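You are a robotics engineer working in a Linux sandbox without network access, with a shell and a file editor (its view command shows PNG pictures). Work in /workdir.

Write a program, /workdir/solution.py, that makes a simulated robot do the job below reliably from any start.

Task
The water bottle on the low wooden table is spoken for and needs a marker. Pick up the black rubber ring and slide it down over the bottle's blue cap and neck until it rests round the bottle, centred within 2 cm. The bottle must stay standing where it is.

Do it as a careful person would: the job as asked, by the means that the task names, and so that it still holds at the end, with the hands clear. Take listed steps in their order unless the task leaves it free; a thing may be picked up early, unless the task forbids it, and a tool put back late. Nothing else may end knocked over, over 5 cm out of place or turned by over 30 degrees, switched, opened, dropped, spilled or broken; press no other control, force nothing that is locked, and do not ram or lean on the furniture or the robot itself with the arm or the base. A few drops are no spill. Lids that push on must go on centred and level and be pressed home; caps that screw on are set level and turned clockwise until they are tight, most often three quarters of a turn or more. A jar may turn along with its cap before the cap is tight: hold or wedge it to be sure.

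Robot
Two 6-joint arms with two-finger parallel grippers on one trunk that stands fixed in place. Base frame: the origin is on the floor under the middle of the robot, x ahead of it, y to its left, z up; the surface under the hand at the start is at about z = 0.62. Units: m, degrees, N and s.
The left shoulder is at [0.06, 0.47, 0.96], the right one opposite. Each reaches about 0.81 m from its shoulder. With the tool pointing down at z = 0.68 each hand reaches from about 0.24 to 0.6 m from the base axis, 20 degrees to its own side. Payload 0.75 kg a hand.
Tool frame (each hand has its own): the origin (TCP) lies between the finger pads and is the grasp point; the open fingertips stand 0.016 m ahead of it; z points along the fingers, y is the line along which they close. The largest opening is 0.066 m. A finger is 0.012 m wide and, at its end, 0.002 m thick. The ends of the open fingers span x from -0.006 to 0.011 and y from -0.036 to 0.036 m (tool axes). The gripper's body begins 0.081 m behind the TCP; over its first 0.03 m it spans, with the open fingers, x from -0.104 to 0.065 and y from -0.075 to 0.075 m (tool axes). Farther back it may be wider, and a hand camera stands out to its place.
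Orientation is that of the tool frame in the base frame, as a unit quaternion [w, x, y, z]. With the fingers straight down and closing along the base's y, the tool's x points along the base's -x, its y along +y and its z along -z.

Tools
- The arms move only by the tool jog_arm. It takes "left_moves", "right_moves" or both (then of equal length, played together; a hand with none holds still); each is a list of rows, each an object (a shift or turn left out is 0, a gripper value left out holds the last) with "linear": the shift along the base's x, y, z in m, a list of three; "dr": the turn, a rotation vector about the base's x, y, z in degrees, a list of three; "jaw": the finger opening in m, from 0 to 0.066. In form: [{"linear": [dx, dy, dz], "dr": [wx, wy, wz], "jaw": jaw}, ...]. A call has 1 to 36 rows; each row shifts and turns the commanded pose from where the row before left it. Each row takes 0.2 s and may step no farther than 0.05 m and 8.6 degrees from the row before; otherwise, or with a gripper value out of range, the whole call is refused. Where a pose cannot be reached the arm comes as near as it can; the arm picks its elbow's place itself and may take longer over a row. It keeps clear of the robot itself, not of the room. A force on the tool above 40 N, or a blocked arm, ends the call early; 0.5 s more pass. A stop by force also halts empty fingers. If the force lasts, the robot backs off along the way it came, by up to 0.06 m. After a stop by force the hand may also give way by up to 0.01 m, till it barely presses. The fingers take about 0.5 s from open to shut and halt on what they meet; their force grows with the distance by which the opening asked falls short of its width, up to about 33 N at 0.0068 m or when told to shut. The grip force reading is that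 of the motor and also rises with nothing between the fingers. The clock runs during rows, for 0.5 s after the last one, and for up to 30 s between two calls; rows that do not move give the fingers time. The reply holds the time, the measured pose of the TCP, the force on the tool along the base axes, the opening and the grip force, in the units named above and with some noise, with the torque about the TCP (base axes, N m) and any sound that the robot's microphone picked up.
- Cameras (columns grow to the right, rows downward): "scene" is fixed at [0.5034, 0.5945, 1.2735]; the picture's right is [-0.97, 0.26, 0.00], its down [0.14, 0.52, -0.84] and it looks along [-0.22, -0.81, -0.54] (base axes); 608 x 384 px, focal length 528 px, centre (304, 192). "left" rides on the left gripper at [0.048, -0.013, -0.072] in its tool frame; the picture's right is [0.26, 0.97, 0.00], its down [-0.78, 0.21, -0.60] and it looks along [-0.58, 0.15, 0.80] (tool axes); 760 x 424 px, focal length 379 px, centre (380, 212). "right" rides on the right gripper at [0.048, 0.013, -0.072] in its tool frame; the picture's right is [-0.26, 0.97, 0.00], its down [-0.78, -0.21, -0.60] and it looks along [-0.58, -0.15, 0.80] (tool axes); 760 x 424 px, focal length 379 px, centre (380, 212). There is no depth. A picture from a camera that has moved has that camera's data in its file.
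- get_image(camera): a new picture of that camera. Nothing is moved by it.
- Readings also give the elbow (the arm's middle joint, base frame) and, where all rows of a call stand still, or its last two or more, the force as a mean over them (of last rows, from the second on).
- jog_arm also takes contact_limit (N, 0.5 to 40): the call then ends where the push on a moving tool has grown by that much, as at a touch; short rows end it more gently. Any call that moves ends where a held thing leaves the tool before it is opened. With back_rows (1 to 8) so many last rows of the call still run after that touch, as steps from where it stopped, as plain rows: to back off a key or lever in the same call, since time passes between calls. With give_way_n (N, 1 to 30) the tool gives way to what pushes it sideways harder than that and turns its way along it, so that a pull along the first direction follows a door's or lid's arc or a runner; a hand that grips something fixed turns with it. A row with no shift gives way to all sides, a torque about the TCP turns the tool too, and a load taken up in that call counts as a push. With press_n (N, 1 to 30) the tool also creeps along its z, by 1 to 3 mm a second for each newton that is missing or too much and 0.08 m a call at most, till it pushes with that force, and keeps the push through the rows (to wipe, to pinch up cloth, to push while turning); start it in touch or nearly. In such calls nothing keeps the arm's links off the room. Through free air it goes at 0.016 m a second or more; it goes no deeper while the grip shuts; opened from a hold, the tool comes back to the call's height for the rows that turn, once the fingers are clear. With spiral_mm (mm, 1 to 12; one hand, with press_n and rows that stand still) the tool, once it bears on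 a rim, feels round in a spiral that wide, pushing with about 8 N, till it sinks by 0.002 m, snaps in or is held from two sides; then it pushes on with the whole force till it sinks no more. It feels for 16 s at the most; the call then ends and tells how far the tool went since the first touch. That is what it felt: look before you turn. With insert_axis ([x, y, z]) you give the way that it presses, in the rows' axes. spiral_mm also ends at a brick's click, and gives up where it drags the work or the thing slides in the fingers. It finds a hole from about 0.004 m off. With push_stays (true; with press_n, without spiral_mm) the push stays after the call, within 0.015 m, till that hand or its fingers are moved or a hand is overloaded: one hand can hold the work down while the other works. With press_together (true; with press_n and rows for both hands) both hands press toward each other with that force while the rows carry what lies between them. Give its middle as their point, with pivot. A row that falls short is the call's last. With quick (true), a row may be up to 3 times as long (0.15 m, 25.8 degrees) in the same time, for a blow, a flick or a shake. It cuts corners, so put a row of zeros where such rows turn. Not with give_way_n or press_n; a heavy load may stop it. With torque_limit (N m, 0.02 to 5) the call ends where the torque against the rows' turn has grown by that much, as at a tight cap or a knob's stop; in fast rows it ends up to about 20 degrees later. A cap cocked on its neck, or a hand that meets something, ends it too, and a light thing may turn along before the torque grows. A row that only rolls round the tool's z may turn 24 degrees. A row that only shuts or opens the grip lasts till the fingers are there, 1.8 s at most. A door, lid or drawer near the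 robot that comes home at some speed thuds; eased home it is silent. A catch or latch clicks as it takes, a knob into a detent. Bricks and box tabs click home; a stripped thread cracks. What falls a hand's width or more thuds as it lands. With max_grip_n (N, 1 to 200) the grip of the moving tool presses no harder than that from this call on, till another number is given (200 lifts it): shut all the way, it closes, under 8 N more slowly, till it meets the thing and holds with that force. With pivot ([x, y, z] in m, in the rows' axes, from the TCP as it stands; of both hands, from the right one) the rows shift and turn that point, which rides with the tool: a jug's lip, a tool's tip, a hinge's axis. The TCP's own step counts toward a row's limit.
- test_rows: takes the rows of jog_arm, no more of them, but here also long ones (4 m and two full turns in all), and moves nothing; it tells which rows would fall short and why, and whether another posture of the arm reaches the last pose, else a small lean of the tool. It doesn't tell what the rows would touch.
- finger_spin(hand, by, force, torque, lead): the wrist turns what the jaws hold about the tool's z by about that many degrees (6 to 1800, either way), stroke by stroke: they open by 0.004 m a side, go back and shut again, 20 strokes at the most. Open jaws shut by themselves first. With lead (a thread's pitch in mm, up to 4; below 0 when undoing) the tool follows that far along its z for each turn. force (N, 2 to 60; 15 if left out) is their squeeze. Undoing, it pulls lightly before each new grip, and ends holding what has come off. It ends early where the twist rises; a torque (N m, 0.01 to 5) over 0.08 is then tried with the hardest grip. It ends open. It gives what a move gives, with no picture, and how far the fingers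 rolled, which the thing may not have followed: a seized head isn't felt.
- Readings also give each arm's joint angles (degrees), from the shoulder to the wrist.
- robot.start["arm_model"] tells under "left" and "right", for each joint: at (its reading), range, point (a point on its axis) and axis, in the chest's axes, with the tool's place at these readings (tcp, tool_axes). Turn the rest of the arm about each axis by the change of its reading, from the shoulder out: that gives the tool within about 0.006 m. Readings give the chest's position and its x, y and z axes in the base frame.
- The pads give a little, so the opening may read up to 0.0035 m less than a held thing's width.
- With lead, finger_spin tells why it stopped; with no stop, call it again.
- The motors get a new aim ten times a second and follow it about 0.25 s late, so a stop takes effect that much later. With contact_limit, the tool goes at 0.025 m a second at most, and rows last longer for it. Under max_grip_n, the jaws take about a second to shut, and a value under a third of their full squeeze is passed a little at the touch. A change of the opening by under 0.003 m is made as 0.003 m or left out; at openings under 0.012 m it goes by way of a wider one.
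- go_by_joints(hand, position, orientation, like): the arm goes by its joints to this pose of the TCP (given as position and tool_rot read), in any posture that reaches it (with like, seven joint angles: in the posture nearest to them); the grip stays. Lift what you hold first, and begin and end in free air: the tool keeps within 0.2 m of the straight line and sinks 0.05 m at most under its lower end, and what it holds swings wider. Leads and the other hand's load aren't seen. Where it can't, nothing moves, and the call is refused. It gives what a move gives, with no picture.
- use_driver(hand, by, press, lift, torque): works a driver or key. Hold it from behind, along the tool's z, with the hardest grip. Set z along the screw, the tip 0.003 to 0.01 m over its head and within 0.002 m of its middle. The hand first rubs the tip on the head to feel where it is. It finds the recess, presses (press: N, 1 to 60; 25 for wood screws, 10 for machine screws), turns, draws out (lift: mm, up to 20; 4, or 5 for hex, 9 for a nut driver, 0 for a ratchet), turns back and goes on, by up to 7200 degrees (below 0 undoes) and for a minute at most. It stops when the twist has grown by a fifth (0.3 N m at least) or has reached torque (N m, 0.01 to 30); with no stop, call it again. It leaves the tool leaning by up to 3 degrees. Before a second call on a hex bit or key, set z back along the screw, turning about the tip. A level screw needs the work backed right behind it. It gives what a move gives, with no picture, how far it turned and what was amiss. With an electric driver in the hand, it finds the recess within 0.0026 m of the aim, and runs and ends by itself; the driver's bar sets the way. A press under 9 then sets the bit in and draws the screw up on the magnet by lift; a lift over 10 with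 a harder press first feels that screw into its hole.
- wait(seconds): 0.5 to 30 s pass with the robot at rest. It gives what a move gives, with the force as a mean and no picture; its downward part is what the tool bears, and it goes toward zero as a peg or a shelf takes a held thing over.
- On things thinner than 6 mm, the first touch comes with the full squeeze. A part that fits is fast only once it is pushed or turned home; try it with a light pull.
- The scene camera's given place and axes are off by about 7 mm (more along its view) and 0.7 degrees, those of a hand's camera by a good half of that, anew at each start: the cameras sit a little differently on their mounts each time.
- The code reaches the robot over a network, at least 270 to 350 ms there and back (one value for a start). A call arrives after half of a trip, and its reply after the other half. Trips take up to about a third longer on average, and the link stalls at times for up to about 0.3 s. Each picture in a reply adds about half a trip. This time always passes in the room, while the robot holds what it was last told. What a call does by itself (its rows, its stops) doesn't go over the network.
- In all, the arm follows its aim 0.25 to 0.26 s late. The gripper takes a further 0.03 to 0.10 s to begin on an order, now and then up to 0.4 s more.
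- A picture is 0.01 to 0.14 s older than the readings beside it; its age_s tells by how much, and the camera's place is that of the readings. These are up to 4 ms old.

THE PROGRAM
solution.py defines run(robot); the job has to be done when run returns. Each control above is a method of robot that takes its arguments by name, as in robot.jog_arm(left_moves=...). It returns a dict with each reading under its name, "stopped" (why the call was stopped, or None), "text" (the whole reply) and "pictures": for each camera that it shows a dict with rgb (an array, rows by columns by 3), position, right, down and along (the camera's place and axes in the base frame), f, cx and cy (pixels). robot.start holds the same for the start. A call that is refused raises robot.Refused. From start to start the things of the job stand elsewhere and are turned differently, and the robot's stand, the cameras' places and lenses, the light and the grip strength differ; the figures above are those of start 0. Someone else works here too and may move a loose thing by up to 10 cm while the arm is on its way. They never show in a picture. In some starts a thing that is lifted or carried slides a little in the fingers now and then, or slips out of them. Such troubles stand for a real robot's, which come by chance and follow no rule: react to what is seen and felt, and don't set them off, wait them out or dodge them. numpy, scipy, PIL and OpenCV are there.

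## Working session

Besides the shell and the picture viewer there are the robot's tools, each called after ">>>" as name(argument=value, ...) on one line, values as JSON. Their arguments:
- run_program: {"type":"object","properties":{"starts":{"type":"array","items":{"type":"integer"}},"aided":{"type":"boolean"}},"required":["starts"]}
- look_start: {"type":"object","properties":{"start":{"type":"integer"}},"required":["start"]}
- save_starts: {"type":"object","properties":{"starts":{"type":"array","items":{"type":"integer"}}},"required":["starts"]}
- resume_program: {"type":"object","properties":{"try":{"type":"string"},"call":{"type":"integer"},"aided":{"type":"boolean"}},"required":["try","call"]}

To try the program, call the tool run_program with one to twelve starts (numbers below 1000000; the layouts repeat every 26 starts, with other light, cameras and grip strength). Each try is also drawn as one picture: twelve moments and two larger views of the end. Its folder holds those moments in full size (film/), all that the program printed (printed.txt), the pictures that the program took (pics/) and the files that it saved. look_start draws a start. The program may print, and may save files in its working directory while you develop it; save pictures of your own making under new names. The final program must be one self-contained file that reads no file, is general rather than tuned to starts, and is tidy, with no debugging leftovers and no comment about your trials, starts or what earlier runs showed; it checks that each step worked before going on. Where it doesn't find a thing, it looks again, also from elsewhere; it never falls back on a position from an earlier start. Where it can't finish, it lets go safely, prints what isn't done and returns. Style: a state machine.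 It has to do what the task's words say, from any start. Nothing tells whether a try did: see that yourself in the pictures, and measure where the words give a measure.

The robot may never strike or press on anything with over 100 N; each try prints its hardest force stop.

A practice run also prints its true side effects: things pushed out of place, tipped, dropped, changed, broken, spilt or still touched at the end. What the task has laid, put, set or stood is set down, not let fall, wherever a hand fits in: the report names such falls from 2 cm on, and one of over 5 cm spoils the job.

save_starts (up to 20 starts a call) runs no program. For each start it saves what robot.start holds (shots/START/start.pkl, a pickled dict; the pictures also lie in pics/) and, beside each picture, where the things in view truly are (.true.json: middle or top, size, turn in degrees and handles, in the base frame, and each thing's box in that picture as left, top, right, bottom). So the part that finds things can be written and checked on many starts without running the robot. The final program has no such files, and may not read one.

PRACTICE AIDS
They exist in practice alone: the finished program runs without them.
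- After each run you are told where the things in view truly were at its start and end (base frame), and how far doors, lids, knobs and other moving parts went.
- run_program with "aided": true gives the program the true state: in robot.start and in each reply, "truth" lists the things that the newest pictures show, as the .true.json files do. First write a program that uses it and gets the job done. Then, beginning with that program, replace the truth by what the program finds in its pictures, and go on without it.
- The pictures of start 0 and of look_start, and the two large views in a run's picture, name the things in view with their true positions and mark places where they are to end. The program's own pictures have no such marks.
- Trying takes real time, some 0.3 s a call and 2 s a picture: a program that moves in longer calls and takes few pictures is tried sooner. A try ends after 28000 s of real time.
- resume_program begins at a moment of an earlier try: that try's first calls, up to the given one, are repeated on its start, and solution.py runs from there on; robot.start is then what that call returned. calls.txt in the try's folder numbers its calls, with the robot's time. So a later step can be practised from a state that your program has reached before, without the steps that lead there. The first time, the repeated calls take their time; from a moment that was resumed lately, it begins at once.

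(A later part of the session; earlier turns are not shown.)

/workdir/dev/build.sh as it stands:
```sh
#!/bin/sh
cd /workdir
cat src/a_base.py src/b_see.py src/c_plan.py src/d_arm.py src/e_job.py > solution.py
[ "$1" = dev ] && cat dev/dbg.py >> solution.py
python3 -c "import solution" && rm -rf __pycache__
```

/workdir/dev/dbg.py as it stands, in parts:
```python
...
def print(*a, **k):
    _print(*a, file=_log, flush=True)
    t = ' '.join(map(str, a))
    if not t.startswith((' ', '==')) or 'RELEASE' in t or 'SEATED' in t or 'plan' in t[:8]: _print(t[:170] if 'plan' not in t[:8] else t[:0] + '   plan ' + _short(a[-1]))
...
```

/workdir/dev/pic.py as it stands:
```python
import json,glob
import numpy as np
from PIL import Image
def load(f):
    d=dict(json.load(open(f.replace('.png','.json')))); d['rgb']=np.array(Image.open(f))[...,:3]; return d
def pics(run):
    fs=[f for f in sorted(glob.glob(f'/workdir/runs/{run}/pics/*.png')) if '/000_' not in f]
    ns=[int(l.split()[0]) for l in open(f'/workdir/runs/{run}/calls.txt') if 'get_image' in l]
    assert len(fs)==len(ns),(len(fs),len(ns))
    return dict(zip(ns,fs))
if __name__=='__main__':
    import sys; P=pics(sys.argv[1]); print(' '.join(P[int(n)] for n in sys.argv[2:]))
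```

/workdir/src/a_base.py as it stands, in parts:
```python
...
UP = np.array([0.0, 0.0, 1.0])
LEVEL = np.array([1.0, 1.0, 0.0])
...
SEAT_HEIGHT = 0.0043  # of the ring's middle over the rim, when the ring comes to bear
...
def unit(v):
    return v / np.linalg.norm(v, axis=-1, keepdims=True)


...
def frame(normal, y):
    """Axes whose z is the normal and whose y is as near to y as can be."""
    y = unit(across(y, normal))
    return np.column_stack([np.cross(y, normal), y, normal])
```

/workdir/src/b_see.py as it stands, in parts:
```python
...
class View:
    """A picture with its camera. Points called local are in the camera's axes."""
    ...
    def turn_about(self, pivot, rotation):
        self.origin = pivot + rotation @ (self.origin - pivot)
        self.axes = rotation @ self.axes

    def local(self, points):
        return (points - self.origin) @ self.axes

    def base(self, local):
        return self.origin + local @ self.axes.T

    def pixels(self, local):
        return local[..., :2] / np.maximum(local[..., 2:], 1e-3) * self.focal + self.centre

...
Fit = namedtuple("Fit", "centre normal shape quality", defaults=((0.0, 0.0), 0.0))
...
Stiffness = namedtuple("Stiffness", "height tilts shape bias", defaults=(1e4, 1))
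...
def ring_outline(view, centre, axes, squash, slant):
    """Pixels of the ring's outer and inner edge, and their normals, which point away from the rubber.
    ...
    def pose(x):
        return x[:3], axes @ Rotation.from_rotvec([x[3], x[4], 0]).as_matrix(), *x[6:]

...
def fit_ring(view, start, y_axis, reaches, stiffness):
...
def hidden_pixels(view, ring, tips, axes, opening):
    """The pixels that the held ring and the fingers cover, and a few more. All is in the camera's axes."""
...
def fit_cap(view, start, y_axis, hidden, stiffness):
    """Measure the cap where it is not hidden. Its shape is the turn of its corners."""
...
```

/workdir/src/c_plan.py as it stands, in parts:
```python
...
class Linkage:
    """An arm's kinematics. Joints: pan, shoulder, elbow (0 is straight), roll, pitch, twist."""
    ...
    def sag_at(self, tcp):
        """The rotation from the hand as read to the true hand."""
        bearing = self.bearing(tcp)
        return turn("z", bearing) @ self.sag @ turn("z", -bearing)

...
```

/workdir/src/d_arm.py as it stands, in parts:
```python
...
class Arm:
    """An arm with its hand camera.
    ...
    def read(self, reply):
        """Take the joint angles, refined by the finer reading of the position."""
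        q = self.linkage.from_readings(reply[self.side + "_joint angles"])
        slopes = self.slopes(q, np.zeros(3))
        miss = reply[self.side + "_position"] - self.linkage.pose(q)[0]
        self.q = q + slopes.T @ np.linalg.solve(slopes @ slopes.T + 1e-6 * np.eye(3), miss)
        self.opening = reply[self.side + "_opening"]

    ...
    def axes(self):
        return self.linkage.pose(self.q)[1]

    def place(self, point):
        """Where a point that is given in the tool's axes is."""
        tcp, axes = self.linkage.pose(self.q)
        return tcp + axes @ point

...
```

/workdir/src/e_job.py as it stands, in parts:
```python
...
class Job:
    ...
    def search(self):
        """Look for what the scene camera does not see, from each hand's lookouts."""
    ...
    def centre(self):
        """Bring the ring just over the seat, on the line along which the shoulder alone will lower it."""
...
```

```bash
cd /workdir; cat dev/rel.py; ls runs | tail -40 | tr '\n' ' '
```

```text
import sys,glob,base64,subprocess
subprocess.run('sh dev/build.sh dev; rm -f log.txt',shell=True)
blobs={f:base64.b64encode(open(f,'rb').read()).decode() for f in sys.argv[2:]}
open('solution.py','a').write(f'''
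import base64
BLOBS={blobs!r}
def run(robot):
    def dist(b):
        d=pickle.loads(base64.b64decode(b)); s=d['_arm']['side']; L=Linkage.__new__(Linkage); vars(L).update(d['_link'])
        return np.linalg.norm(L.pose(d['_arm']['q'])[0]-robot.start[s+'_position'])
    k=min(BLOBS,key=lambda k:dist(BLOBS[k])); j=restore(robot,base64.b64decode(BLOBS[k])); a=j.arm
    def say(t): _print(t,f'op {{a.opening*1000:.1f}}',(a.place(j.held_at)-seat)*1000,_tr()[:40])
    def down(d):
        z=a.place(j.held_at)[2]-d
        for _ in range(4):
            if a.place(j.held_at)[2]>z+0.0005: a.nudge(j.held_at,np.append(seat[:2],z),gain=0)
    def step(): a.set_jaw(max(a.jaw,a.opening)+JAW_STEP)
    seat=j.seat.copy(); j.held=None
'''+''.join('    '+l+'\n' for l in open(sys.argv[1]).read().split('\n'))+'''
    a.set_jaw(JAW_WIDE); a.look(); _print(k,'END',_tr())
''')
030_start15 030_start16 030_start3 030_start4 030_start7 031_start17 031_start18 031_start19 031_start20 031_start21 031_start22 031_start23 031_start24 031_start25 032_start1 032_start12 032_start14 032_start17 032_start18 032_start19 032_start20 032_start22 032_start5 032_start6 033_start14 034_start12 035_start20 036_start18 037_start22 038_start1 039_start109 039_start124 039_start135 039_start150 039_start31 039_start46 039_start57 039_start72 039_start83 039_start98 
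```

```bash
cd /workdir; cat > dev/t109.py <<'E'
import sys,re; sys.path.insert(0,'/workdir/dev'); 
exec(''.join(open(f'/workdir/src/{n}.py').read() for n in 'a_base b_see'.split()))
from pic import *
np.set_printoptions(precision=2,suppress=True,linewidth=200)
run=sys.argv[1]; P=pics(run)
L=open(f'/workdir/runs/{run}/log.txt').read().split('\n')
for l in L:
    m=re.match(r'   ring #(\d+) \[(.*?)\] base \[(.*?)\] n \[(.*?)\] sh (\S+) sl (\S+) q (\S+)',l)
    if not m or float(m[5])==0: continue
    n=int(m[1]); v=View(load(P[n])); c=np.array(m[2].split(),float)/1000
    side=1 if 'left' in P[n] else -1
    y=np.array([0.97,0.21*side,0.15*side])
    f=Fit(c,v.axes.T@UP,np.array([float(m[5]),np.radians(float(m[6]))]))
    f=fit_ring(v,f,y,(6,3,2),Stiffness(0,1,(1e4,30)))
    g=fit_ring(v,f,y,(3,2,2),Stiffness(0,1,(1,30)))
    o=ring_outline(v,g.centre,frame(g.normal,y),*g.shape)[0]; o,i=o[:80],o[80:]
    e1=unit(y[:2]); e2=np.array([-e1[1],e1[0]])
    print(n,m[2],m[5],m[7],'| free',g.centre*1000,np.degrees(g.normal),f'{g.shape[0]:.3f} {np.degrees(g.shape[1]):.1f} q{g.quality:.2f}','ext',np.array([np.ptp(o@e1),np.ptp(o@e2),np.ptp(i@e1),np.ptp(i@e2)]), v.pixels(g.centre))
E
python3 dev/t109.py 039_start109; grep -n "op 2" runs/039_start109/log.txt | sed 's/.*op //' | uniq -c
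```

```text
24  -0.41 -13.97 104.45 0.231 0.91 | free [ -0.38 -13.73 102.95] [  2.3   40.39 -40.57] 0.245 -0.2 q0.91 ext [101.11 113.58  71.26  71.54] [378.11 160.94]
27  -0.42 -13.94 104.28 0.242 0.93 | free [ -0.39 -13.6  102.21] [  2.17  40.85 -40.12] 0.258 0.2 q0.93 ext [100.1  113.68  70.5   71.37] [378.07 161.07]
64  -1.5  -15.61  98.22 0.263 0.91 | free [ -1.48 -15.28  96.52] [ -1.93  42.74 -38.11] 0.275 -0.5 q0.91 ext [103.76 119.19  72.98  74.08] [373.69 151.47]
68  -1.49 -15.45  97.98 0.263 0.94 | free [ -1.49 -15.4   97.73] [ -2.22  41.73 -39.2 ] 0.265 0.1 q0.94 ext [103.9  119.28  73.1   74.76] [373.71 151.77]
71  -1.51 -15.48  98.09 0.263 0.94 | free [ -1.52 -15.41  97.75] [ -2.59  41.63 -39.28] 0.266 0.4 q0.94 ext [103.83 119.28  73.11  74.78] [373.6  151.73]
74  -1.5  -15.48  98.11 0.263 0.93 | free [ -1.52 -15.51  98.3 ] [ -2.56  41.29 -39.64] 0.262 0.6 q0.93 ext [103.84 119.2   73.11  74.94] [373.62 151.68]
76  -1.51 -15.48  98.11 0.263 0.94 | free [ -1.52 -15.41  97.67] [ -2.73  41.62 -39.29] 0.267 0.6 q0.94 ext [103.8  119.36  73.1   74.82] [373.59 151.7 ]
78  -1.5  -15.48  98.13 0.263 0.92 | free [ -1.51 -15.27  96.99] [ -2.72  42.01 -38.87] 0.272 0.5 q0.92 ext [103.86 119.53  73.16  74.66] [373.58 151.83]
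80  -1.51 -15.48  98.08 0.263 0.91 | free [ -1.49 -15.08  95.92] [ -2.14  42.67 -38.18] 0.279 -0.5 q0.91 ext [103.89 119.91  73.07  74.52] [373.6  151.92]
89  -1.47 -15.18  96.41 0.263 0.68 | free [ -1.42 -13.55  87.22] [ -4.59  44.92 -35.27] 0.347 -0.6 q0.74 ext [104.15 126.    73.52  75.61] [373.32 152.61]
93  -1.5  -15.11  96.84 0.263 0.89 | free [ -1.52 -15.27  97.66] [ -2.3   40.35 -40.61] 0.266 0.3 q0.92 ext [103.95 121.61  73.21  76.96] [373.61 152.23]
95  -1.5  -15.11  96.88 0.263 0.88 | free [ -1.5  -15.08  96.71] [ -1.87  40.99 -39.99] 0.273 -0.3 q0.91 ext [103.85 121.86  73.03  76.81] [373.6  152.38]
105  -1.49 -14.98  96.53 0.263 0.74 | free [ -1.5  -15.07  96.75] [ -1.6   40.44 -40.56] 0.274 -0.3 q0.79 ext [103.59 122.84  72.84  77.75] [373.6  152.44]
109  -1.52 -14.93  96.41 0.263 0.83 | free [ -1.52 -15.16  97.53] [ -1.71  39.9  -41.09] 0.266 -0.1 q0.92 ext [103.96 122.67  73.11  77.91] [373.59 152.58]
112  -1.52 -14.95  96.48 0.263 0.86 | free [ -1.51 -15.08  97.16] [ -1.38  40.19 -40.82] 0.268 -0.4 q0.91 ext [103.94 122.76  73.1   77.85] [373.6  152.66]
121  -1.51 -14.86  96.22 0.263 0.70 | free [ -1.51 -15.11  97.38] [ -1.21  39.61 -41.39] 0.268 -0.0 q0.80 ext [103.73 123.48  72.95  78.62] [373.6  152.66]
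160  -1.64 -14.96  98.14 0.255 0.94 | free [ -1.64 -14.84  97.5 ] [ -0.76  36.36 -44.27] 0.261 -0.5 q0.94 ext [104.45 127.84  73.47  82.97] [373.13 153.82]
164  -1.66 -14.95  98.09 0.255 0.94 | free [ -1.67 -14.93  97.95] [ -0.93  35.79 -44.73] 0.258 -0.1 q0.94 ext [104.44 127.93  73.53  83.27] [373.03 153.73]
167  -1.67 -14.97  98.15 0.255 0.94 | free [ -1.66 -14.94  98.01] [ -0.46  35.87 -44.67] 0.256 -0.4 q0.94 ext [104.51 127.87  73.49  83.25] [373.08 153.72]
169  -1.66 -14.97  98.16 0.255 0.94 | free [ -1.67 -14.94  97.99] [ -0.99  35.79 -44.73] 0.258 0.0 q0.94 ext [104.48 127.86  73.56  83.23] [373.04 153.71]
173  -1.67 -14.97  98.18 0.255 0.94 | free [ -1.67 -14.86  97.54] [ -1.16  36.06 -44.51] 0.262 -0.1 q0.94 ext [104.43 128.07  73.52  83.22] [373.   153.76]
176  -1.66 -14.98  98.2  0.255 0.93 | free [ -1.67 -14.8   97.21] [ -1.83  36.38 -44.23] 0.264 0.1 q0.93 ext [104.53 127.91  73.57  82.9 ] [373.   153.79]
178  -1.66 -14.95  98.25 0.255 0.85 | free [ -1.66 -14.71  96.96] [ -0.94  36.73 -43.96] 0.265 -0.6 q0.85 ext [104.56 128.    73.61  82.88] [373.02 153.98]
185  -1.68 -14.97  98.25 0.255 0.62 | free [ -1.64 -14.41  95.16] [ -0.39  38.07 -42.82] 0.279 -2.5 q0.65 ext [104.33 128.71  73.3   82.71] [372.96 154.09]
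      8 26.5
     58 25.8
```

```bash
cd /workdir; cat > dev/tnear.py <<'E'
import sys,re,glob; sys.path.insert(0,'/workdir/dev'); 
exec(''.join(open(f'/workdir/src/{n}.py').read() for n in 'a_base b_see'.split()))
from pic import *
np.set_printoptions(precision=2,suppress=True,linewidth=200)
def one(run):
    P=pics(run); out=[]
    L=open(f'/workdir/runs/{run}/log.txt').read().split('\n'); st=''; ref=None; touched=0
    for l in L:
        if l.startswith('=='):
            st=l.split()[1]
            if st=='grip': ref=None; touched=0
            if st=='seat_ring': touched+=1
        m=re.match(r'   ring #(\d+) \[(.*?)\] base \[(.*?)\] n \[(.*?)\] sh (\S+) sl (\S+) q (\S+)',l)
        if not m or st not in('carry','lower','sight','seat_ring'): continue
        n=int(m[1]); v=View(load(P[n])); c=np.array(m[2].split(),float)/1000
        side=1 if 'left' in P[n] else -1
        y=np.array([0.97,0.21*side,0.15*side])
        if ref is None:
            f=Fit(c,v.axes.T@UP,np.array([float(m[5]),np.radians(float(m[6]))]))
            ref=fit_ring(v,f,y,(6,3,2,2),Stiffness(0,1,(1e4,30)))
        s=f'{run} {n:4d} {st:9s} T{touched} sh{m[5]} log {c[2]*1000-ref.centre[2]*1000:+.2f} |'
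        f=ref._replace(shape=np.array([float(m[5]),ref.shape[1]]))
        for k in (300,60,1):
            g=fit_ring(v,f,y,(6,3,2),Stiffness(0,(2000,k)))
            s+=f' {k}: dz {(g.centre[2]-ref.centre[2])*1000:+.2f} t {np.degrees(g.normal-ref.normal)@unit(np.cross(y,ref.normal)):+.1f} q{g.quality:.2f} |'
        out.append(s)
    return '\n'.join(out)
from multiprocessing import Pool
with Pool(6) as p:
    for o in p.map(one,sys.argv[1:]): print(o)
E
OMP_NUM_THREADS=1 python3 dev/tnear.py 039_start109 039_start57 039_start72 039_start135 039_start150 039_start46 032_start14 032_start12 032_start1 032_start5 | cut -c5-
```

```text
start109   71 carry     T0 sh0.263 log -0.00 | 300: dz +0.01 t -0.0 q0.94 | 60: dz +0.00 t +0.0 q0.94 | 1: dz -0.00 t -0.0 q0.94 |
start109   74 lower     T0 sh0.263 log +0.02 | 300: dz -0.04 t -0.0 q0.92 | 60: dz +0.03 t -0.1 q0.93 | 1: dz +0.09 t -0.2 q0.93 |
start109   76 lower     T0 sh0.263 log +0.02 | 300: dz -0.02 t -0.0 q0.94 | 60: dz +0.02 t -0.1 q0.94 | 1: dz +0.03 t -0.1 q0.94 |
start109   78 sight     T0 sh0.263 log +0.04 | 300: dz -0.04 t +0.0 q0.92 | 60: dz -0.04 t +0.0 q0.93 | 1: dz -0.05 t +0.1 q0.92 |
start109   80 sight     T0 sh0.263 log -0.01 | 300: dz -0.06 t +0.0 q0.91 | 60: dz -0.13 t +0.0 q0.91 | 1: dz -0.14 t +0.1 q0.91 |
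start109   89 seat_ring T1 sh0.263 log -1.68 | 300: dz -1.79 t -0.1 q0.65 | 60: dz -1.20 t -0.8 q0.69 | 1: dz -0.61 t -1.5 q0.71 |
start109   93 sight     T1 sh0.263 log -1.25 | 300: dz -1.30 t -0.1 q0.89 | 60: dz -0.58 t -1.2 q0.92 | 1: dz -0.10 t -1.9 q0.92 |
start109   95 sight     T1 sh0.263 log -1.21 | 300: dz -1.32 t -0.1 q0.88 | 60: dz -0.58 t -1.2 q0.90 | 1: dz -0.15 t -1.8 q0.91 |
start109  105 seat_ring T2 sh0.263 log -1.56 | 300: dz -1.72 t -0.1 q0.69 | 60: dz -0.66 t -1.8 q0.78 | 1: dz +0.09 t -2.8 q0.79 |
start109  109 sight     T2 sh0.263 log -1.68 | 300: dz -1.95 t -0.1 q0.81 | 60: dz -0.80 t -1.8 q0.91 | 1: dz -0.12 t -2.8 q0.92 |
start109  112 sight     T2 sh0.263 log -1.61 | 300: dz -1.92 t -0.2 q0.81 | 60: dz -0.84 t -1.7 q0.89 | 1: dz -0.32 t -2.6 q0.91 |
start109  121 seat_ring T3 sh0.263 log -1.87 | 300: dz -2.29 t -0.1 q0.65 | 60: dz -0.96 t -2.1 q0.79 | 1: dz -0.09 t -3.4 q0.79 |
start109  167 carry     T0 sh0.255 log -0.05 | 300: dz -0.00 t -0.0 q0.94 | 60: dz +0.00 t -0.0 q0.94 | 1: dz +0.00 t -0.0 q0.94 |
start109  169 lower     T0 sh0.255 log -0.04 | 300: dz -0.01 t -0.0 q0.94 | 60: dz +0.02 t -0.0 q0.94 | 1: dz +0.00 t -0.0 q0.94 |
start109  173 lower     T0 sh0.255 log -0.02 | 300: dz -0.01 t -0.0 q0.94 | 60: dz -0.01 t -0.0 q0.94 | 1: dz +0.02 t -0.1 q0.94 |
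start109  176 sight     T0 sh0.255 log -0.00 | 300: dz +0.02 t +0.0 q0.93 | 60: dz -0.05 t +0.1 q0.93 | 1: dz -0.12 t +0.2 q0.93 |
start109  178 sight     T0 sh0.255 log +0.05 | 300: dz +0.03 t +0.0 q0.84 | 60: dz -0.00 t +0.1 q0.84 | 1: dz -0.11 t +0.3 q0.84 |
start109  185 seat_ring T1 sh0.255 log +0.05 | 300: dz +0.04 t -0.0 q0.62 | 60: dz +0.05 t -0.0 q0.64 | 1: dz +0.05 t -0.1 q0.63 |
start57   68 carry     T0 sh0.290 log +0.08 | 300: dz -0.01 t +0.0 q0.94 | 60: dz +0.01 t -0.1 q0.93 | 1: dz +0.03 t -0.1 q0.93 |
start57   70 lower     T0 sh0.290 log +0.09 | 300: dz +0.01 t -0.0 q0.94 | 60: dz +0.04 t -0.1 q0.93 | 1: dz +0.09 t -0.2 q0.93 |
start57   72 lower     T0 sh0.290 log +0.08 | 300: dz -0.01 t -0.0 q0.92 | 60: dz +0.04 t -0.1 q0.91 | 1: dz +0.07 t -0.2 q0.92 |
start57   75 sight     T0 sh0.290 log +0.20 | 300: dz -0.01 t -0.0 q0.89 | 60: dz +0.03 t -0.0 q0.89 | 1: dz +0.14 t -0.2 q0.89 |
start57   77 sight     T0 sh0.290 log -0.02 | 300: dz -0.13 t +0.0 q0.84 | 60: dz -0.12 t +0.0 q0.84 | 1: dz -0.20 t +0.1 q0.84 |
start57   90 seat_ring T1 sh0.290 log +0.52 | 300: dz +0.53 t -0.0 q0.53 | 60: dz +0.67 t -0.6 q0.52 | 1: dz +1.49 t -2.3 q0.53 |
start57   93 sight     T1 sh0.290 log +0.09 | 300: dz -0.06 t -0.0 q0.93 | 60: dz -0.03 t -0.1 q0.92 | 1: dz +0.00 t -0.1 q0.92 |
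start57   95 sight     T1 sh0.290 log +0.06 | 300: dz -0.13 t -0.0 q0.81 | 60: dz -0.04 t -0.1 q0.81 | 1: dz -0.09 t -0.2 q0.81 |
start57  106 seat_ring T2 sh0.290 log +0.17 | 300: dz +0.22 t -0.1 q0.45 | 60: dz +0.52 t -1.2 q0.44 | 1: dz +1.72 t -4.3 q0.51 |
start72   29 carry     T0 sh0.291 log +0.18 | 300: dz +0.01 t +0.0 q0.94 | 60: dz +0.01 t -0.0 q0.94 | 1: dz +0.03 t -0.0 q0.94 |
start72   31 lower     T0 sh0.291 log +0.18 | 300: dz +0.01 t -0.0 q0.94 | 60: dz +0.01 t -0.0 q0.94 | 1: dz +0.03 t -0.0 q0.94 |
start72   35 lower     T0 sh0.291 log +0.17 | 300: dz -0.00 t -0.0 q0.94 | 60: dz -0.00 t -0.0 q0.94 | 1: dz -0.01 t -0.0 q0.94 |
start72   38 sight     T0 sh0.291 log +0.18 | 300: dz -0.01 t +0.0 q0.91 | 60: dz -0.02 t +0.0 q0.91 | 1: dz +0.00 t -0.0 q0.91 |
start72   40 sight     T0 sh0.291 log +0.15 | 300: dz -0.01 t +0.0 q0.91 | 60: dz -0.03 t +0.0 q0.91 | 1: dz -0.05 t +0.1 q0.91 |
start72   55 seat_ring T1 sh0.291 log -0.54 | 300: dz -0.68 t -0.1 q0.72 | 60: dz -0.14 t -1.1 q0.74 | 1: dz +0.28 t -1.8 q0.74 |
start72   59 sight     T1 sh0.291 log -0.82 | 300: dz -0.95 t -0.1 q0.89 | 60: dz -0.41 t -1.1 q0.91 | 1: dz -0.19 t -1.5 q0.91 |
start72   61 sight     T1 sh0.291 log -0.75 | 300: dz -0.94 t -0.1 q0.87 | 60: dz -0.41 t -1.1 q0.89 | 1: dz -0.19 t -1.5 q0.89 |
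start72   68 seat_ring T2 sh0.291 log -0.89 | 300: dz -1.20 t -0.1 q0.75 | 60: dz -0.42 t -1.4 q0.78 | 1: dz +0.07 t -2.2 q0.82 |
start135   70 carry     T0 sh0.267 log +0.28 | 300: dz -0.01 t -0.0 q0.93 | 60: dz -0.00 t +0.0 q0.93 | 1: dz +0.01 t +0.0 q0.93 |
start135   72 lower     T0 sh0.267 log +0.26 | 300: dz +0.02 t +0.0 q0.94 | 60: dz -0.01 t +0.1 q0.94 | 1: dz -0.03 t +0.1 q0.94 |
start135   75 lower     T0 sh0.267 log +0.28 | 300: dz -0.01 t +0.0 q0.94 | 60: dz -0.05 t +0.1 q0.94 | 1: dz -0.05 t +0.1 q0.94 |
start135   78 sight     T0 sh0.267 log +0.26 | 300: dz -0.02 t +0.0 q0.89 | 60: dz -0.09 t +0.1 q0.89 | 1: dz -0.09 t +0.2 q0.89 |
start135   80 sight     T0 sh0.267 log +0.26 | 300: dz -0.02 t +0.0 q0.92 | 60: dz -0.06 t +0.1 q0.92 | 1: dz -0.09 t +0.1 q0.92 |
start135   89 seat_ring T1 sh0.267 log -0.16 | 300: dz -0.44 t -0.0 q0.62 | 60: dz -0.25 t -0.4 q0.65 | 1: dz -0.19 t -0.6 q0.65 |
start135   92 sight     T1 sh0.267 log -0.23 | 300: dz -0.47 t -0.1 q0.90 | 60: dz -0.25 t -0.5 q0.91 | 1: dz -0.20 t -0.6 q0.91 |
start135   94 sight     T1 sh0.267 log -0.17 | 300: dz -0.51 t -0.1 q0.88 | 60: dz -0.34 t -0.4 q0.91 | 1: dz -0.22 t -0.6 q0.91 |
start135  107 seat_ring T2 sh0.267 log +0.07 | 300: dz -0.35 t -0.1 q0.59 | 60: dz -0.03 t -0.7 q0.59 | 1: dz +0.17 t -1.0 q0.60 |
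start150   33 carry     T0 sh0.283 log +0.19 | 300: dz -0.01 t +0.0 q0.94 | 60: dz -0.05 t +0.0 q0.94 | 1: dz -0.01 t +0.0 q0.94 |
start150   35 lower     T0 sh0.283 log +0.22 | 300: dz -0.01 t -0.0 q0.94 | 60: dz +0.02 t -0.0 q0.94 | 1: dz +0.05 t -0.1 q0.94 |
start150   37 lower     T0 sh0.283 log +0.18 | 300: dz -0.01 t -0.0 q0.94 | 60: dz -0.02 t -0.0 q0.94 | 1: dz -0.05 t +0.0 q0.94 |
start150   40 sight     T0 sh0.283 log +0.15 | 300: dz -0.08 t +0.0 q0.93 | 60: dz -0.07 t +0.0 q0.93 | 1: dz -0.06 t -0.0 q0.93 |
start150   43 sight     T0 sh0.283 log +0.20 | 300: dz -0.01 t +0.0 q0.92 | 60: dz -0.08 t +0.1 q0.92 | 1: dz -0.08 t +0.1 q0.92 |
start150   52 seat_ring T1 sh0.283 log -0.80 | 300: dz -0.99 t -0.1 q0.77 | 60: dz -0.27 t -1.1 q0.82 | 1: dz +0.19 t -1.8 q0.81 |
start150   56 sight     T1 sh0.283 log -0.96 | 300: dz -1.06 t -0.1 q0.89 | 60: dz -0.41 t -1.0 q0.91 | 1: dz -0.01 t -1.6 q0.92 |
start150   58 sight     T1 sh0.283 log -0.92 | 300: dz -1.10 t -0.1 q0.86 | 60: dz -0.53 t -0.9 q0.88 | 1: dz -0.15 t -1.4 q0.88 |
start150   67 seat_ring T2 sh0.283 log -1.00 | 300: dz -1.26 t -0.1 q0.70 | 60: dz -0.23 t -1.4 q0.79 | 1: dz +0.37 t -2.3 q0.77 |
start46   29 carry     T0 sh0.294 log +0.03 | 300: dz -0.00 t -0.0 q0.94 | 60: dz -0.06 t +0.1 q0.94 | 1: dz -0.06 t +0.1 q0.94 |
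start46   31 lower     T0 sh0.294 log +0.12 | 300: dz -0.00 t -0.0 q0.93 | 60: dz +0.04 t -0.1 q0.93 | 1: dz +0.02 t -0.1 q0.93 |
start46   33 lower     T0 sh0.294 log +0.10 | 300: dz -0.01 t -0.0 q0.93 | 60: dz -0.02 t -0.1 q0.93 | 1: dz +0.04 t -0.1 q0.93 |
start46   36 sight     T0 sh0.294 log +0.07 | 300: dz -0.04 t +0.0 q0.91 | 60: dz -0.16 t +0.1 q0.90 | 1: dz -0.10 t +0.1 q0.91 |
start46   39 sight     T0 sh0.294 log +0.07 | 300: dz -0.02 t +0.0 q0.91 | 60: dz -0.02 t +0.0 q0.91 | 1: dz -0.01 t +0.0 q0.92 |
start46   49 seat_ring T1 sh0.294 log -0.94 | 300: dz -1.10 t -0.1 q0.69 | 60: dz -0.04 t -1.6 q0.74 | 1: dz +0.53 t -2.7 q0.76 |
start46   53 sight     T1 sh0.294 log -1.07 | 300: dz -1.16 t -0.1 q0.85 | 60: dz -0.35 t -1.4 q0.88 | 1: dz +0.08 t -2.1 q0.89 |
start46   55 sight     T1 sh0.285 log -0.60 | 300: dz -0.75 t -0.1 q0.75 | 60: dz +0.29 t -1.8 q0.84 | 1: dz +0.88 t -2.9 q0.86 |
start46   68 seat_ring T2 sh0.285 log -0.54 | 300: dz -0.87 t -0.1 q0.54 | 60: dz +0.42 t -2.0 q0.68 | 1: dz +1.23 t -3.5 q0.70 |
start14   37 carry     T0 sh0.272 log +0.08 | 300: dz +0.02 t -0.0 q0.93 | 60: dz -0.02 t -0.0 q0.91 | 1: dz +0.01 t -0.0 q0.92 |
start14   39 lower     T0 sh0.272 log +0.06 | 300: dz -0.02 t -0.0 q0.93 | 60: dz -0.02 t -0.0 q0.93 | 1: dz -0.02 t -0.0 q0.93 |
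start14   41 lower     T0 sh0.272 log +0.03 | 300: dz -0.05 t +0.0 q0.93 | 60: dz -0.05 t +0.0 q0.93 | 1: dz -0.06 t +0.0 q0.93 |
start14   43 sight     T0 sh0.272 log +0.02 | 300: dz -0.03 t +0.0 q0.86 | 60: dz -0.05 t +0.0 q0.86 | 1: dz -0.08 t +0.0 q0.86 |
start14   45 sight     T0 sh0.272 log +0.13 | 300: dz +0.00 t +0.0 q0.91 | 60: dz +0.04 t -0.0 q0.91 | 1: dz +0.05 t -0.0 q0.91 |
start14   51 seat_ring T1 sh0.272 log +0.16 | 300: dz -0.01 t -0.0 q0.69 | 60: dz +0.16 t -0.2 q0.69 | 1: dz +0.25 t -0.3 q0.69 |
start14   55 sight     T1 sh0.272 log +0.02 | 300: dz -0.00 t -0.0 q0.88 | 60: dz +0.03 t -0.1 q0.88 | 1: dz +0.06 t -0.1 q0.88 |
start14   57 sight     T1 sh0.272 log +0.04 | 300: dz -0.00 t -0.0 q0.93 | 60: dz -0.02 t -0.0 q0.93 | 1: dz +0.03 t -0.0 q0.93 |
start14   64 seat_ring T2 sh0.272 log -0.03 | 300: dz -0.15 t -0.0 q0.69 | 60: dz +0.03 t -0.2 q0.69 | 1: dz +0.09 t -0.3 q0.69 |
start14   68 sight     T2 sh0.272 log +0.01 | 300: dz -0.06 t -0.0 q0.87 | 60: dz -0.06 t +0.0 q0.87 | 1: dz -0.13 t +0.1 q0.87 |
start14   70 sight     T2 sh0.272 log +0.02 | 300: dz -0.01 t -0.0 q0.91 | 60: dz -0.04 t +0.0 q0.91 | 1: dz -0.03 t -0.0 q0.91 |
start14   80 seat_ring T3 sh0.272 log -0.38 | 300: dz -0.49 t -0.1 q0.63 | 60: dz -0.22 t -0.4 q0.63 | 1: dz -0.13 t -0.6 q0.63 |
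start12   29 carry     T0 sh0.293 log +0.19 | 300: dz +0.01 t +0.0 q0.96 | 60: dz -0.02 t -0.0 q0.96 | 1: dz -0.00 t +0.0 q0.96 |
start12   32 lower     T0 sh0.293 log +0.25 | 300: dz +0.03 t -0.0 q0.95 | 60: dz +0.02 t -0.0 q0.95 | 1: dz +0.01 t -0.0 q0.95 |
start12   34 lower     T0 sh0.293 log +0.29 | 300: dz +0.02 t -0.0 q0.94 | 60: dz +0.03 t -0.1 q0.94 | 1: dz +0.07 t -0.1 q0.94 |
start12   36 sight     T0 sh0.293 log +0.32 | 300: dz +0.02 t -0.0 q0.91 | 60: dz +0.02 t -0.0 q0.91 | 1: dz +0.02 t -0.0 q0.91 |
start12   39 sight     T0 sh0.293 log +0.29 | 300: dz +0.04 t +0.0 q0.91 | 60: dz +0.04 t +0.1 q0.91 | 1: dz +0.02 t +0.1 q0.91 |
start12   54 seat_ring T1 sh0.293 log -0.65 | 300: dz -1.86 t +0.0 q0.39 | 60: dz -2.21 t +0.9 q0.41 | 1: dz -3.29 t +3.3 q0.47 |
start12   57 sight     T1 sh0.293 log +0.29 | 300: dz +0.02 t -0.0 q0.89 | 60: dz +0.05 t -0.0 q0.90 | 1: dz +0.05 t -0.1 q0.90 |
start12   60 sight     T1 sh0.293 log +0.33 | 300: dz +0.10 t +0.0 q0.91 | 60: dz +0.02 t +0.1 q0.91 | 1: dz -0.03 t +0.2 q0.91 |
start12   65 seat_ring T2 sh0.293 log +0.40 | 300: dz +0.12 t +0.0 q0.53 | 60: dz -0.07 t +0.3 q0.53 | 1: dz -0.45 t +0.9 q0.53 |
start1   29 carry     T0 sh0.278 log +0.21 | 300: dz -0.00 t -0.0 q0.89 | 60: dz -0.01 t -0.0 q0.89 | 1: dz +0.04 t -0.0 q0.89 |
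start1   31 lower     T0 sh0.278 log +0.29 | 300: dz -0.06 t -0.0 q0.93 | 60: dz -0.03 t -0.1 q0.92 | 1: dz +0.07 t -0.1 q0.92 |
start1   33 lower     T0 sh0.278 log +0.23 | 300: dz -0.10 t -0.0 q0.92 | 60: dz +0.03 t -0.2 q0.92 | 1: dz +0.07 t -0.2 q0.92 |
start1   35 sight     T0 sh0.278 log +0.27 | 300: dz -0.11 t -0.0 q0.87 | 60: dz -0.05 t -0.1 q0.86 | 1: dz -0.03 t -0.1 q0.87 |
start1   37 sight     T0 sh0.278 log +0.19 | 300: dz -0.14 t -0.0 q0.91 | 60: dz -0.05 t -0.1 q0.91 | 1: dz -0.07 t -0.1 q0.89 |
start1   47 seat_ring T1 sh0.278 log +0.36 | 300: dz -0.11 t -0.0 q0.61 | 60: dz -0.11 t +0.0 q0.61 | 1: dz -0.11 t +0.0 q0.61 |
start1   50 sight     T1 sh0.278 log +0.35 | 300: dz -0.07 t -0.0 q0.88 | 60: dz -0.01 t -0.0 q0.87 | 1: dz +0.04 t -0.1 q0.87 |
start1   52 sight     T1 sh0.278 log +0.27 | 300: dz -0.11 t -0.0 q0.93 | 60: dz +0.03 t -0.1 q0.93 | 1: dz +0.03 t -0.1 q0.93 |
start1   57 seat_ring T2 sh0.278 log -1.27 | 300: dz -1.64 t -0.1 q0.57 | 60: dz -0.59 t -0.8 q0.61 | 1: dz +0.04 t -1.4 q0.64 |
start5   69 carry     T0 sh0.246 log +0.08 | 300: dz +0.03 t -0.0 q0.94 | 60: dz +0.01 t -0.0 q0.94 | 1: dz +0.04 t -0.0 q0.94 |
start5   71 lower     T0 sh0.246 log +0.07 | 300: dz +0.01 t -0.0 q0.94 | 60: dz +0.02 t -0.0 q0.94 | 1: dz +0.04 t -0.0 q0.94 |
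start5   73 lower     T0 sh0.246 log +0.09 | 300: dz +0.03 t -0.0 q0.94 | 60: dz +0.05 t -0.0 q0.94 | 1: dz +0.07 t -0.1 q0.94 |
start5   75 sight     T0 sh0.246 log +0.03 | 300: dz -0.00 t +0.0 q0.90 | 60: dz -0.04 t +0.0 q0.90 | 1: dz -0.02 t +0.1 q0.91 |
start5   77 sight     T0 sh0.246 log +0.05 | 300: dz +0.03 t +0.0 q0.85 | 60: dz +0.00 t +0.1 q0.85 | 1: dz -0.01 t +0.1 q0.85 |
start5   85 seat_ring T1 sh0.246 log +0.34 | 300: dz +0.34 t -0.0 q0.47 | 60: dz +0.49 t -0.1 q0.48 | 1: dz +0.80 t +0.9 q0.47 |
start5   88 sight     T1 sh0.246 log -0.79 | 300: dz -0.83 t -0.0 q0.91 | 60: dz -0.62 t -0.5 q0.91 | 1: dz -0.38 t -1.0 q0.91 |
start5   90 sight     T1 sh0.246 log -0.71 | 300: dz -0.79 t -0.0 q0.86 | 60: dz -0.59 t -0.5 q0.87 | 1: dz -0.34 t -0.9 q0.88 |
start5   96 seat_ring T2 sh0.246 log -0.41 | 300: dz -0.44 t -0.0 q0.46 | 60: dz -0.20 t -0.8 q0.49 | 1: dz +0.86 t -3.6 q0.54 |
```

```bash
cd /workdir; for r in runs/039_* runs/032_* runs/031_*; do echo -n "$r: "; grep -E "^   mv|^   jaw \(0.0265" $r/log.txt | sed -E 's/.*op //; s/.*0.0265,\) ([0-9.]+).*/G\1/' | grep -E "^(2|G)" | uniq -c | awk '{printf "%s x%s  ",$2,$1}'; echo; done | cut -c1-200; python3 dev/t109.py 039_start46
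```

```text
runs/039_start109: G0.0269 x1  26.5 x8  G0.0258 x1  25.8 x42  G0.0258 x1  25.8 x16  
runs/039_start124: G0.025 x1  25.0 x16  
runs/039_start135: G0.025 x1  25.1 x8  G0.0256 x1  25.6 x32  
runs/039_start150: G0.0254 x1  25.4 x29  
runs/039_start31: G0.0268 x1  26.8 x8  G0.0257 x1  25.7 x1  25.5 x2  25.7 x2  25.5 x2  25.7 x2  25.5 x1  25.7 x3  25.5 x2  25.7 x2  25.5 x1  25.7 x1  25.5 x1  25.7 x1  
runs/039_start46: G0.0249 x1  24.9 x17  25.2 x2  24.9 x2  25.2 x2  24.9 x11  
runs/039_start57: G0.0252 x1  25.2 x2  24.8 x1  25.2 x2  24.8 x1  25.2 x2  G0.0252 x1  25.2 x33  
runs/039_start72: G0.0252 x1  25.2 x34  
runs/039_start83: G0.0269 x1  26.7 x11  G0.025 x1  25.0 x29  G0.025 x1  25.0 x14  G0.0252 x1  25.0 x27  G0.0252 x1  25.2 x21  G0.0267 x1  26.7 x14  G0.0254 x1  25.2 x19  G0.0254 x1  25.2 x18  G0.0269 
runs/039_start98: G0.0256 x1  25.4 x15  
runs/032_start1: G0.0255 x1  25.5 x23  
runs/032_start12: G0.025 x1  25.0 x31  
runs/032_start14: G0.0257 x1  25.7 x35  
runs/032_start17: G0.0256 x1  25.6 x8  25.8 x1  25.6 x1  G0.0256 x1  25.6 x20  
runs/032_start18: G0.0254 x1  25.4 x16  
runs/032_start19: G0.0265 x1  26.5 x15  26.7 x1  26.5 x15  26.7 x1  
runs/032_start20: G0.0252 x1  25.2 x13  
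runs/032_start22: G0.0256 x1  25.6 x43  
runs/032_start5: G0.0255 x1  25.5 x9  25.6 x1  G0.0267 x1  26.7 x22  
runs/032_start6: G0.0254 x1  25.4 x44  
runs/031_start17: G0.0256 x1  25.5 x7  25.6 x1  25.8 x1  25.3 x1  G0.0272 x1  27.0 x28  
runs/031_start18: G0.0254 x1  25.4 x16  
runs/031_start19: G0.0255 x1  25.3 x74  G0.027 x1  27.0 x31  
runs/031_start20: G0.0259 x1  25.2 x60  
runs/031_start21: G0.0257 x1  25.6 x22  
runs/031_start22: G0.0256 x1  25.6 x36  
runs/031_start23: G0.0256 x1  25.6 x29  
runs/031_start24: G0.0252 x1  25.2 x8  25.5 x1  25.2 x1  G0.0255 x1  25.5 x43  
runs/031_start25: G0.0246 x1  24.6 x8  G0.0256 x1  25.6 x31  
22   2.73 -18.65  90.61 0.294 0.59 | free [  2.71 -18.38  89.51] [ -2.8   42.36 -38.48] 0.302 3.6 q0.59 ext [109.03 134.65  76.41  85.13] [391.   133.65]
26   2.78 -18.59  90.45 0.294 0.93 | free [  2.78 -18.58  90.36] [ -3.12  41.53 -39.34] 0.295 4.6 q0.93 ext [109.21 134.63  76.63  85.59] [391.15 133.57]
29   2.78 -18.61  90.5  0.294 0.94 | free [  2.78 -18.63  90.59] [ -2.93  41.45 -39.45] 0.293 4.6 q0.94 ext [109.22 134.53  76.64  85.6 ] [391.13 133.55]
31   2.77 -18.64  90.59 0.294 0.93 | free [  2.8  -18.73  90.99] [ -2.78  41.19 -39.73] 0.289 4.7 q0.93 ext [109.27 134.43  76.68  85.71] [391.16 133.48]
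33   2.78 -18.63  90.57 0.294 0.93 | free [  2.79 -18.62  90.54] [ -2.75  41.48 -39.43] 0.292 4.4 q0.93 ext [109.39 134.65  76.73  85.69] [391.18 133.54]
36   2.79 -18.61  90.54 0.294 0.91 | free [  2.76 -18.45  89.88] [ -2.68  41.99 -38.89] 0.298 3.9 q0.91 ext [109.28 134.8   76.6   85.47] [391.14 133.69]
39   2.79 -18.62  90.54 0.294 0.91 | free [  2.73 -18.33  89.34] [ -2.99  42.29 -38.54] 0.302 3.7 q0.92 ext [109.25 134.93  76.59  85.32] [391.1  133.73]
49   2.7  -18.25  89.53 0.294 0.72 | free [  2.73 -18.09  89.  ] [ -1.38  41.37 -39.62] 0.308 3.0 q0.78 ext [108.51 137.74  75.86  87.82] [391.15 134.43]
53   2.69 -18.08  89.4  0.294 0.85 | free [  2.76 -18.17  89.61] [ -1.11  40.92 -40.09] 0.300 4.2 q0.90 ext [109.21 137.46  76.38  87.93] [391.18 134.65]
55   2.72 -18.21  89.87 0.285 0.79 | free [  2.76 -18.1   89.42] [ -0.84  41.13 -39.88] 0.301 3.7 q0.91 ext [109.2  137.54  75.92  87.88] [391.2  134.78]
68   2.74 -18.24  89.93 0.285 0.58 | free [  2.73 -18.1   89.37] [ -1.    41.05 -39.96] 0.305 3.2 q0.74 ext [108.56 137.76  75.87  88.05] [391.1  134.71]
```

```bash
cd /workdir; cat > dev/tlast.py <<'E'
import sys,re,glob,pickle; sys.path.insert(0,'/workdir/dev'); 
exec(''.join(open(f'/workdir/src/{n}.py').read() for n in 'a_base b_see c_plan d_arm'.split()))
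from pic import *
np.set_printoptions(precision=2,suppress=True,linewidth=200)
def one(f):
    run=f.split('/')[1]; n=int(re.search(r'state_(\d+)',f)[1]); P=pics(run)
    if n not in P: return run+' no pic'
    d=pickle.load(open(f,'rb')); a=Arm.__new__(Arm); vars(a).update(d['_arm']); a.linkage=Linkage.__new__(Linkage); vars(a.linkage).update(d['_link'])
    v=View(load(P[n])); tcp=a.linkage.pose(a.q)[0]; v.turn_about(tcp,a.linkage.sag_at(tcp))
    held=Fit(*d['held']); seat=d['seat']; y=v.axes.T@a.axes[:,1]
    L=open(f'runs/{run}/log.txt').read()
    pre=L[:L.index(f'== release #{n} ')]; post=L[L.index(f'== release #{n} '):]
    phase=float(re.findall(r'CAP .* sh (\S+)',pre)[-1])
    nm=np.array(re.search(r'SEATED.*normal \[(.*?)\]',post)[1].split(),float); tt=re.search(r'SEATED.* t(\d+) bot',post)[1]
    hidden=hidden_pixels(v,held,v.local(a.place(a.tips)),v.axes.T@a.axes,a.opening)
    rim=seat-SEAT_HEIGHT*UP
    cap=fit_cap(v,Fit(v.local(rim),v.axes.T@UP,np.array([phase])),y,hidden,Stiffness(1e5,1e4,100,30))
    yh=unit(a.axes[:,1]*LEVEL); H=np.column_stack([np.cross(yh,UP),yh,UP])
    ring=fit_ring(v,held,y,(6,3,2),Stiffness(0,(2000,60)))
    rc=v.base(ring.centre*held.centre[2]/ring.centre[2])
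    return f'{run:14s} miss {(a.place(d["held_at"])-seat)@H*1000} cap-shift {(v.base(cap.centre)-rim)@H*1000} q{cap.quality:.2f} ring-shift {(rc-a.place(d["held_at"]))@H*1000} => {((rc-v.base(cap.centre))@H*1000)[:2]} final {nm} t{tt} roll {np.degrees(a.axes[2,1]):.1f} ringn {np.degrees(a.axes@d["held_normal"]@H)[:2]} tw {a.q[5]:.0f}'
from multiprocessing import Pool
with Pool(6) as p:
    for o in p.map(one,sys.argv[1:]): print(o)
E
OMP_NUM_THREADS=1 python3 dev/tlast.py runs/039*/state*pkl runs/032*/state*pkl
```

```text
039_start109   miss [ 0.44 -0.26  0.8 ] cap-shift [ 0.07 -0.19  0.  ] q0.29 ring-shift [0.38 0.38 0.12] => [0.76 0.31] final [-29.72   6.62] t0 roll 0.3 ringn [2.55 0.18] tw 2
039_start109   miss [-0.58  0.05  1.16] cap-shift [ 0.17 -0.24 -0.  ] q0.11 ring-shift [ 0.26 -0.26 -0.14] => [-0.49  0.03] final [6.52 0.15] t6 roll 0.4 ringn [ 1.61 -0.47] tw 1
039_start124   miss [0.35 0.2  1.01] cap-shift [ 0.05 -0.24  0.  ] q0.23 ring-shift [-0.2  -0.07 -0.07] => [0.11 0.36] final [0.2  1.33] t2 roll -0.0 ringn [ 2.  -0.1] tw 3
039_start135   miss [0.38 0.4  1.08] cap-shift [ 0.82 -0.44  0.  ] q0.18 ring-shift [ 0.04 -0.08  0.12] => [-0.4   0.76] final [10.08  6.87] t12 roll 0.1 ringn [ 1.96 -0.04] tw 1
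039_start150   miss [-0.49  0.14  0.78] cap-shift [ 0.06 -0.62 -0.  ] q0.15 ring-shift [-0.17 -0.47  0.37] => [-0.71  0.28] final [0.19 4.15] t5 roll 1.1 ringn [ 2.91 -0.82] tw 2
039_start31    miss [-0.05  0.07  0.19] cap-shift [ 0.  0. -0.] q0.00 ring-shift [ 0.01  0.39 -0.13] => [-0.04  0.47] final [ 5.99 -0.3 ] t4 roll -0.8 ringn [0.75 1.03] tw 59
039_start46    miss [-0.26  0.13  1.24] cap-shift [ 0.26  0.07 -0.  ] q0.15 ring-shift [ 0.13  0.1  -0.14] => [-0.39  0.16] final [0.   0.94] t1 roll 0.3 ringn [ 3.35 -0.62] tw -0
039_start57    miss [0.09 0.19 1.04] cap-shift [ 0.13 -0.63  0.  ] q0.10 ring-shift [ 0.05 -0.52 -0.03] => [0.01 0.29] final [ 1.68 20.12] t21 roll 0.7 ringn [ 3.54 -0.4 ] tw 1
039_start72    miss [0.03 0.27 0.85] cap-shift [ 0.19 -0.25 -0.  ] q0.15 ring-shift [-0.26 -0.02  0.01] => [-0.42  0.5 ] final [-1.55 11.41] t12 roll 0.3 ringn [ 3.31 -0.57] tw 2
039_start98    miss [-0.05 -0.29 -0.02] cap-shift [ 0.07 -0.19  0.  ] q0.17 ring-shift [-0.02  0.12 -0.03] => [-0.15  0.02] final [  2.97 -16.21] t17 roll -0.2 ringn [ 1.69 -0.13] tw 2
032_start1     miss [-0.05 -0.13 -0.38] cap-shift [ 0.1  -0.05 -0.  ] q0.25 ring-shift [-0.01 -0.13  0.02] => [-0.17 -0.21] final [10.77 -2.9 ] t12 roll 0.4 ringn [ 1.41 -0.26] tw -0
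032_start12    miss [0.   0.19 0.88] cap-shift [-0.7   0.51  0.  ] q0.15 ring-shift [ 0.09 -0.11  0.26] => [ 0.79 -0.44] final [-11.31 -11.72] t18 roll -0.6 ringn [1.33 0.29] tw -5
032_start14    miss [-0.24  0.23  0.81] cap-shift [0.23 0.32 0.  ] q0.21 ring-shift [-0.04  0.32 -0.23] => [-0.51  0.23] final [ 4.76 20.4 ] t22 roll -0.4 ringn [1.63 0.43] tw -1
032_start17    miss [ 0.    0.07 -0.52] cap-shift [-0.06 -0.3  -0.  ] q0.23 ring-shift [-0.27 -0.18 -0.3 ] => [-0.21  0.19] final [1.83 0.88] t2 roll 0.7 ringn [ 0.87 -0.57] tw 3
032_start18    miss [-0.04  0.38  1.13] cap-shift [-0.03  0.14  0.  ] q0.18 ring-shift [-0.06 -0.14 -0.14] => [-0.07  0.11] final [-2.7   2.08] t2 roll -0.6 ringn [1.47 0.87] tw -2
032_start19    miss [-0.12  0.42 -0.25] cap-shift [-0.2   0.07 -0.  ] q0.25 ring-shift [-0.51 -0.08  0.32] => [-0.43  0.27] final [-5.57  4.77] t8 roll -0.3 ringn [0.16 0.12] tw 2
032_start20    miss [0.01 0.23 0.25] cap-shift [ 0.17 -0.15 -0.  ] q0.24 ring-shift [ 0.1  -0.31 -0.18] => [-0.07  0.06] final [10.13 -2.51] t9 roll 0.4 ringn [ 1.49 -0.38] tw 3
032_start22    miss [0.55 0.12 0.7 ] cap-shift [-0.  0. -0.] q0.00 ring-shift [-0.18 -0.36  0.01] => [ 0.36 -0.25] final [-2.75  0.12] t5 roll -1.6 ringn [2.59 1.51] tw -140
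032_start5     miss [0.31 0.41 0.47] cap-shift [0. 0. 0.] q0.00 ring-shift [-0.39  0.01  0.16] => [-0.08  0.43] final [ 28.2  -17.11] t11 roll -0.3 ringn [1.42 0.58] tw 44
032_start6     miss [-0.67 -0.32  0.67] cap-shift [0. 0. 0.] q0.00 ring-shift [ 0.06 -0.12 -0.24] => [-0.62 -0.44] final [ 8.96 -1.16] t8 roll 0.2 ringn [ 3.65 -0.28] tw 0
```

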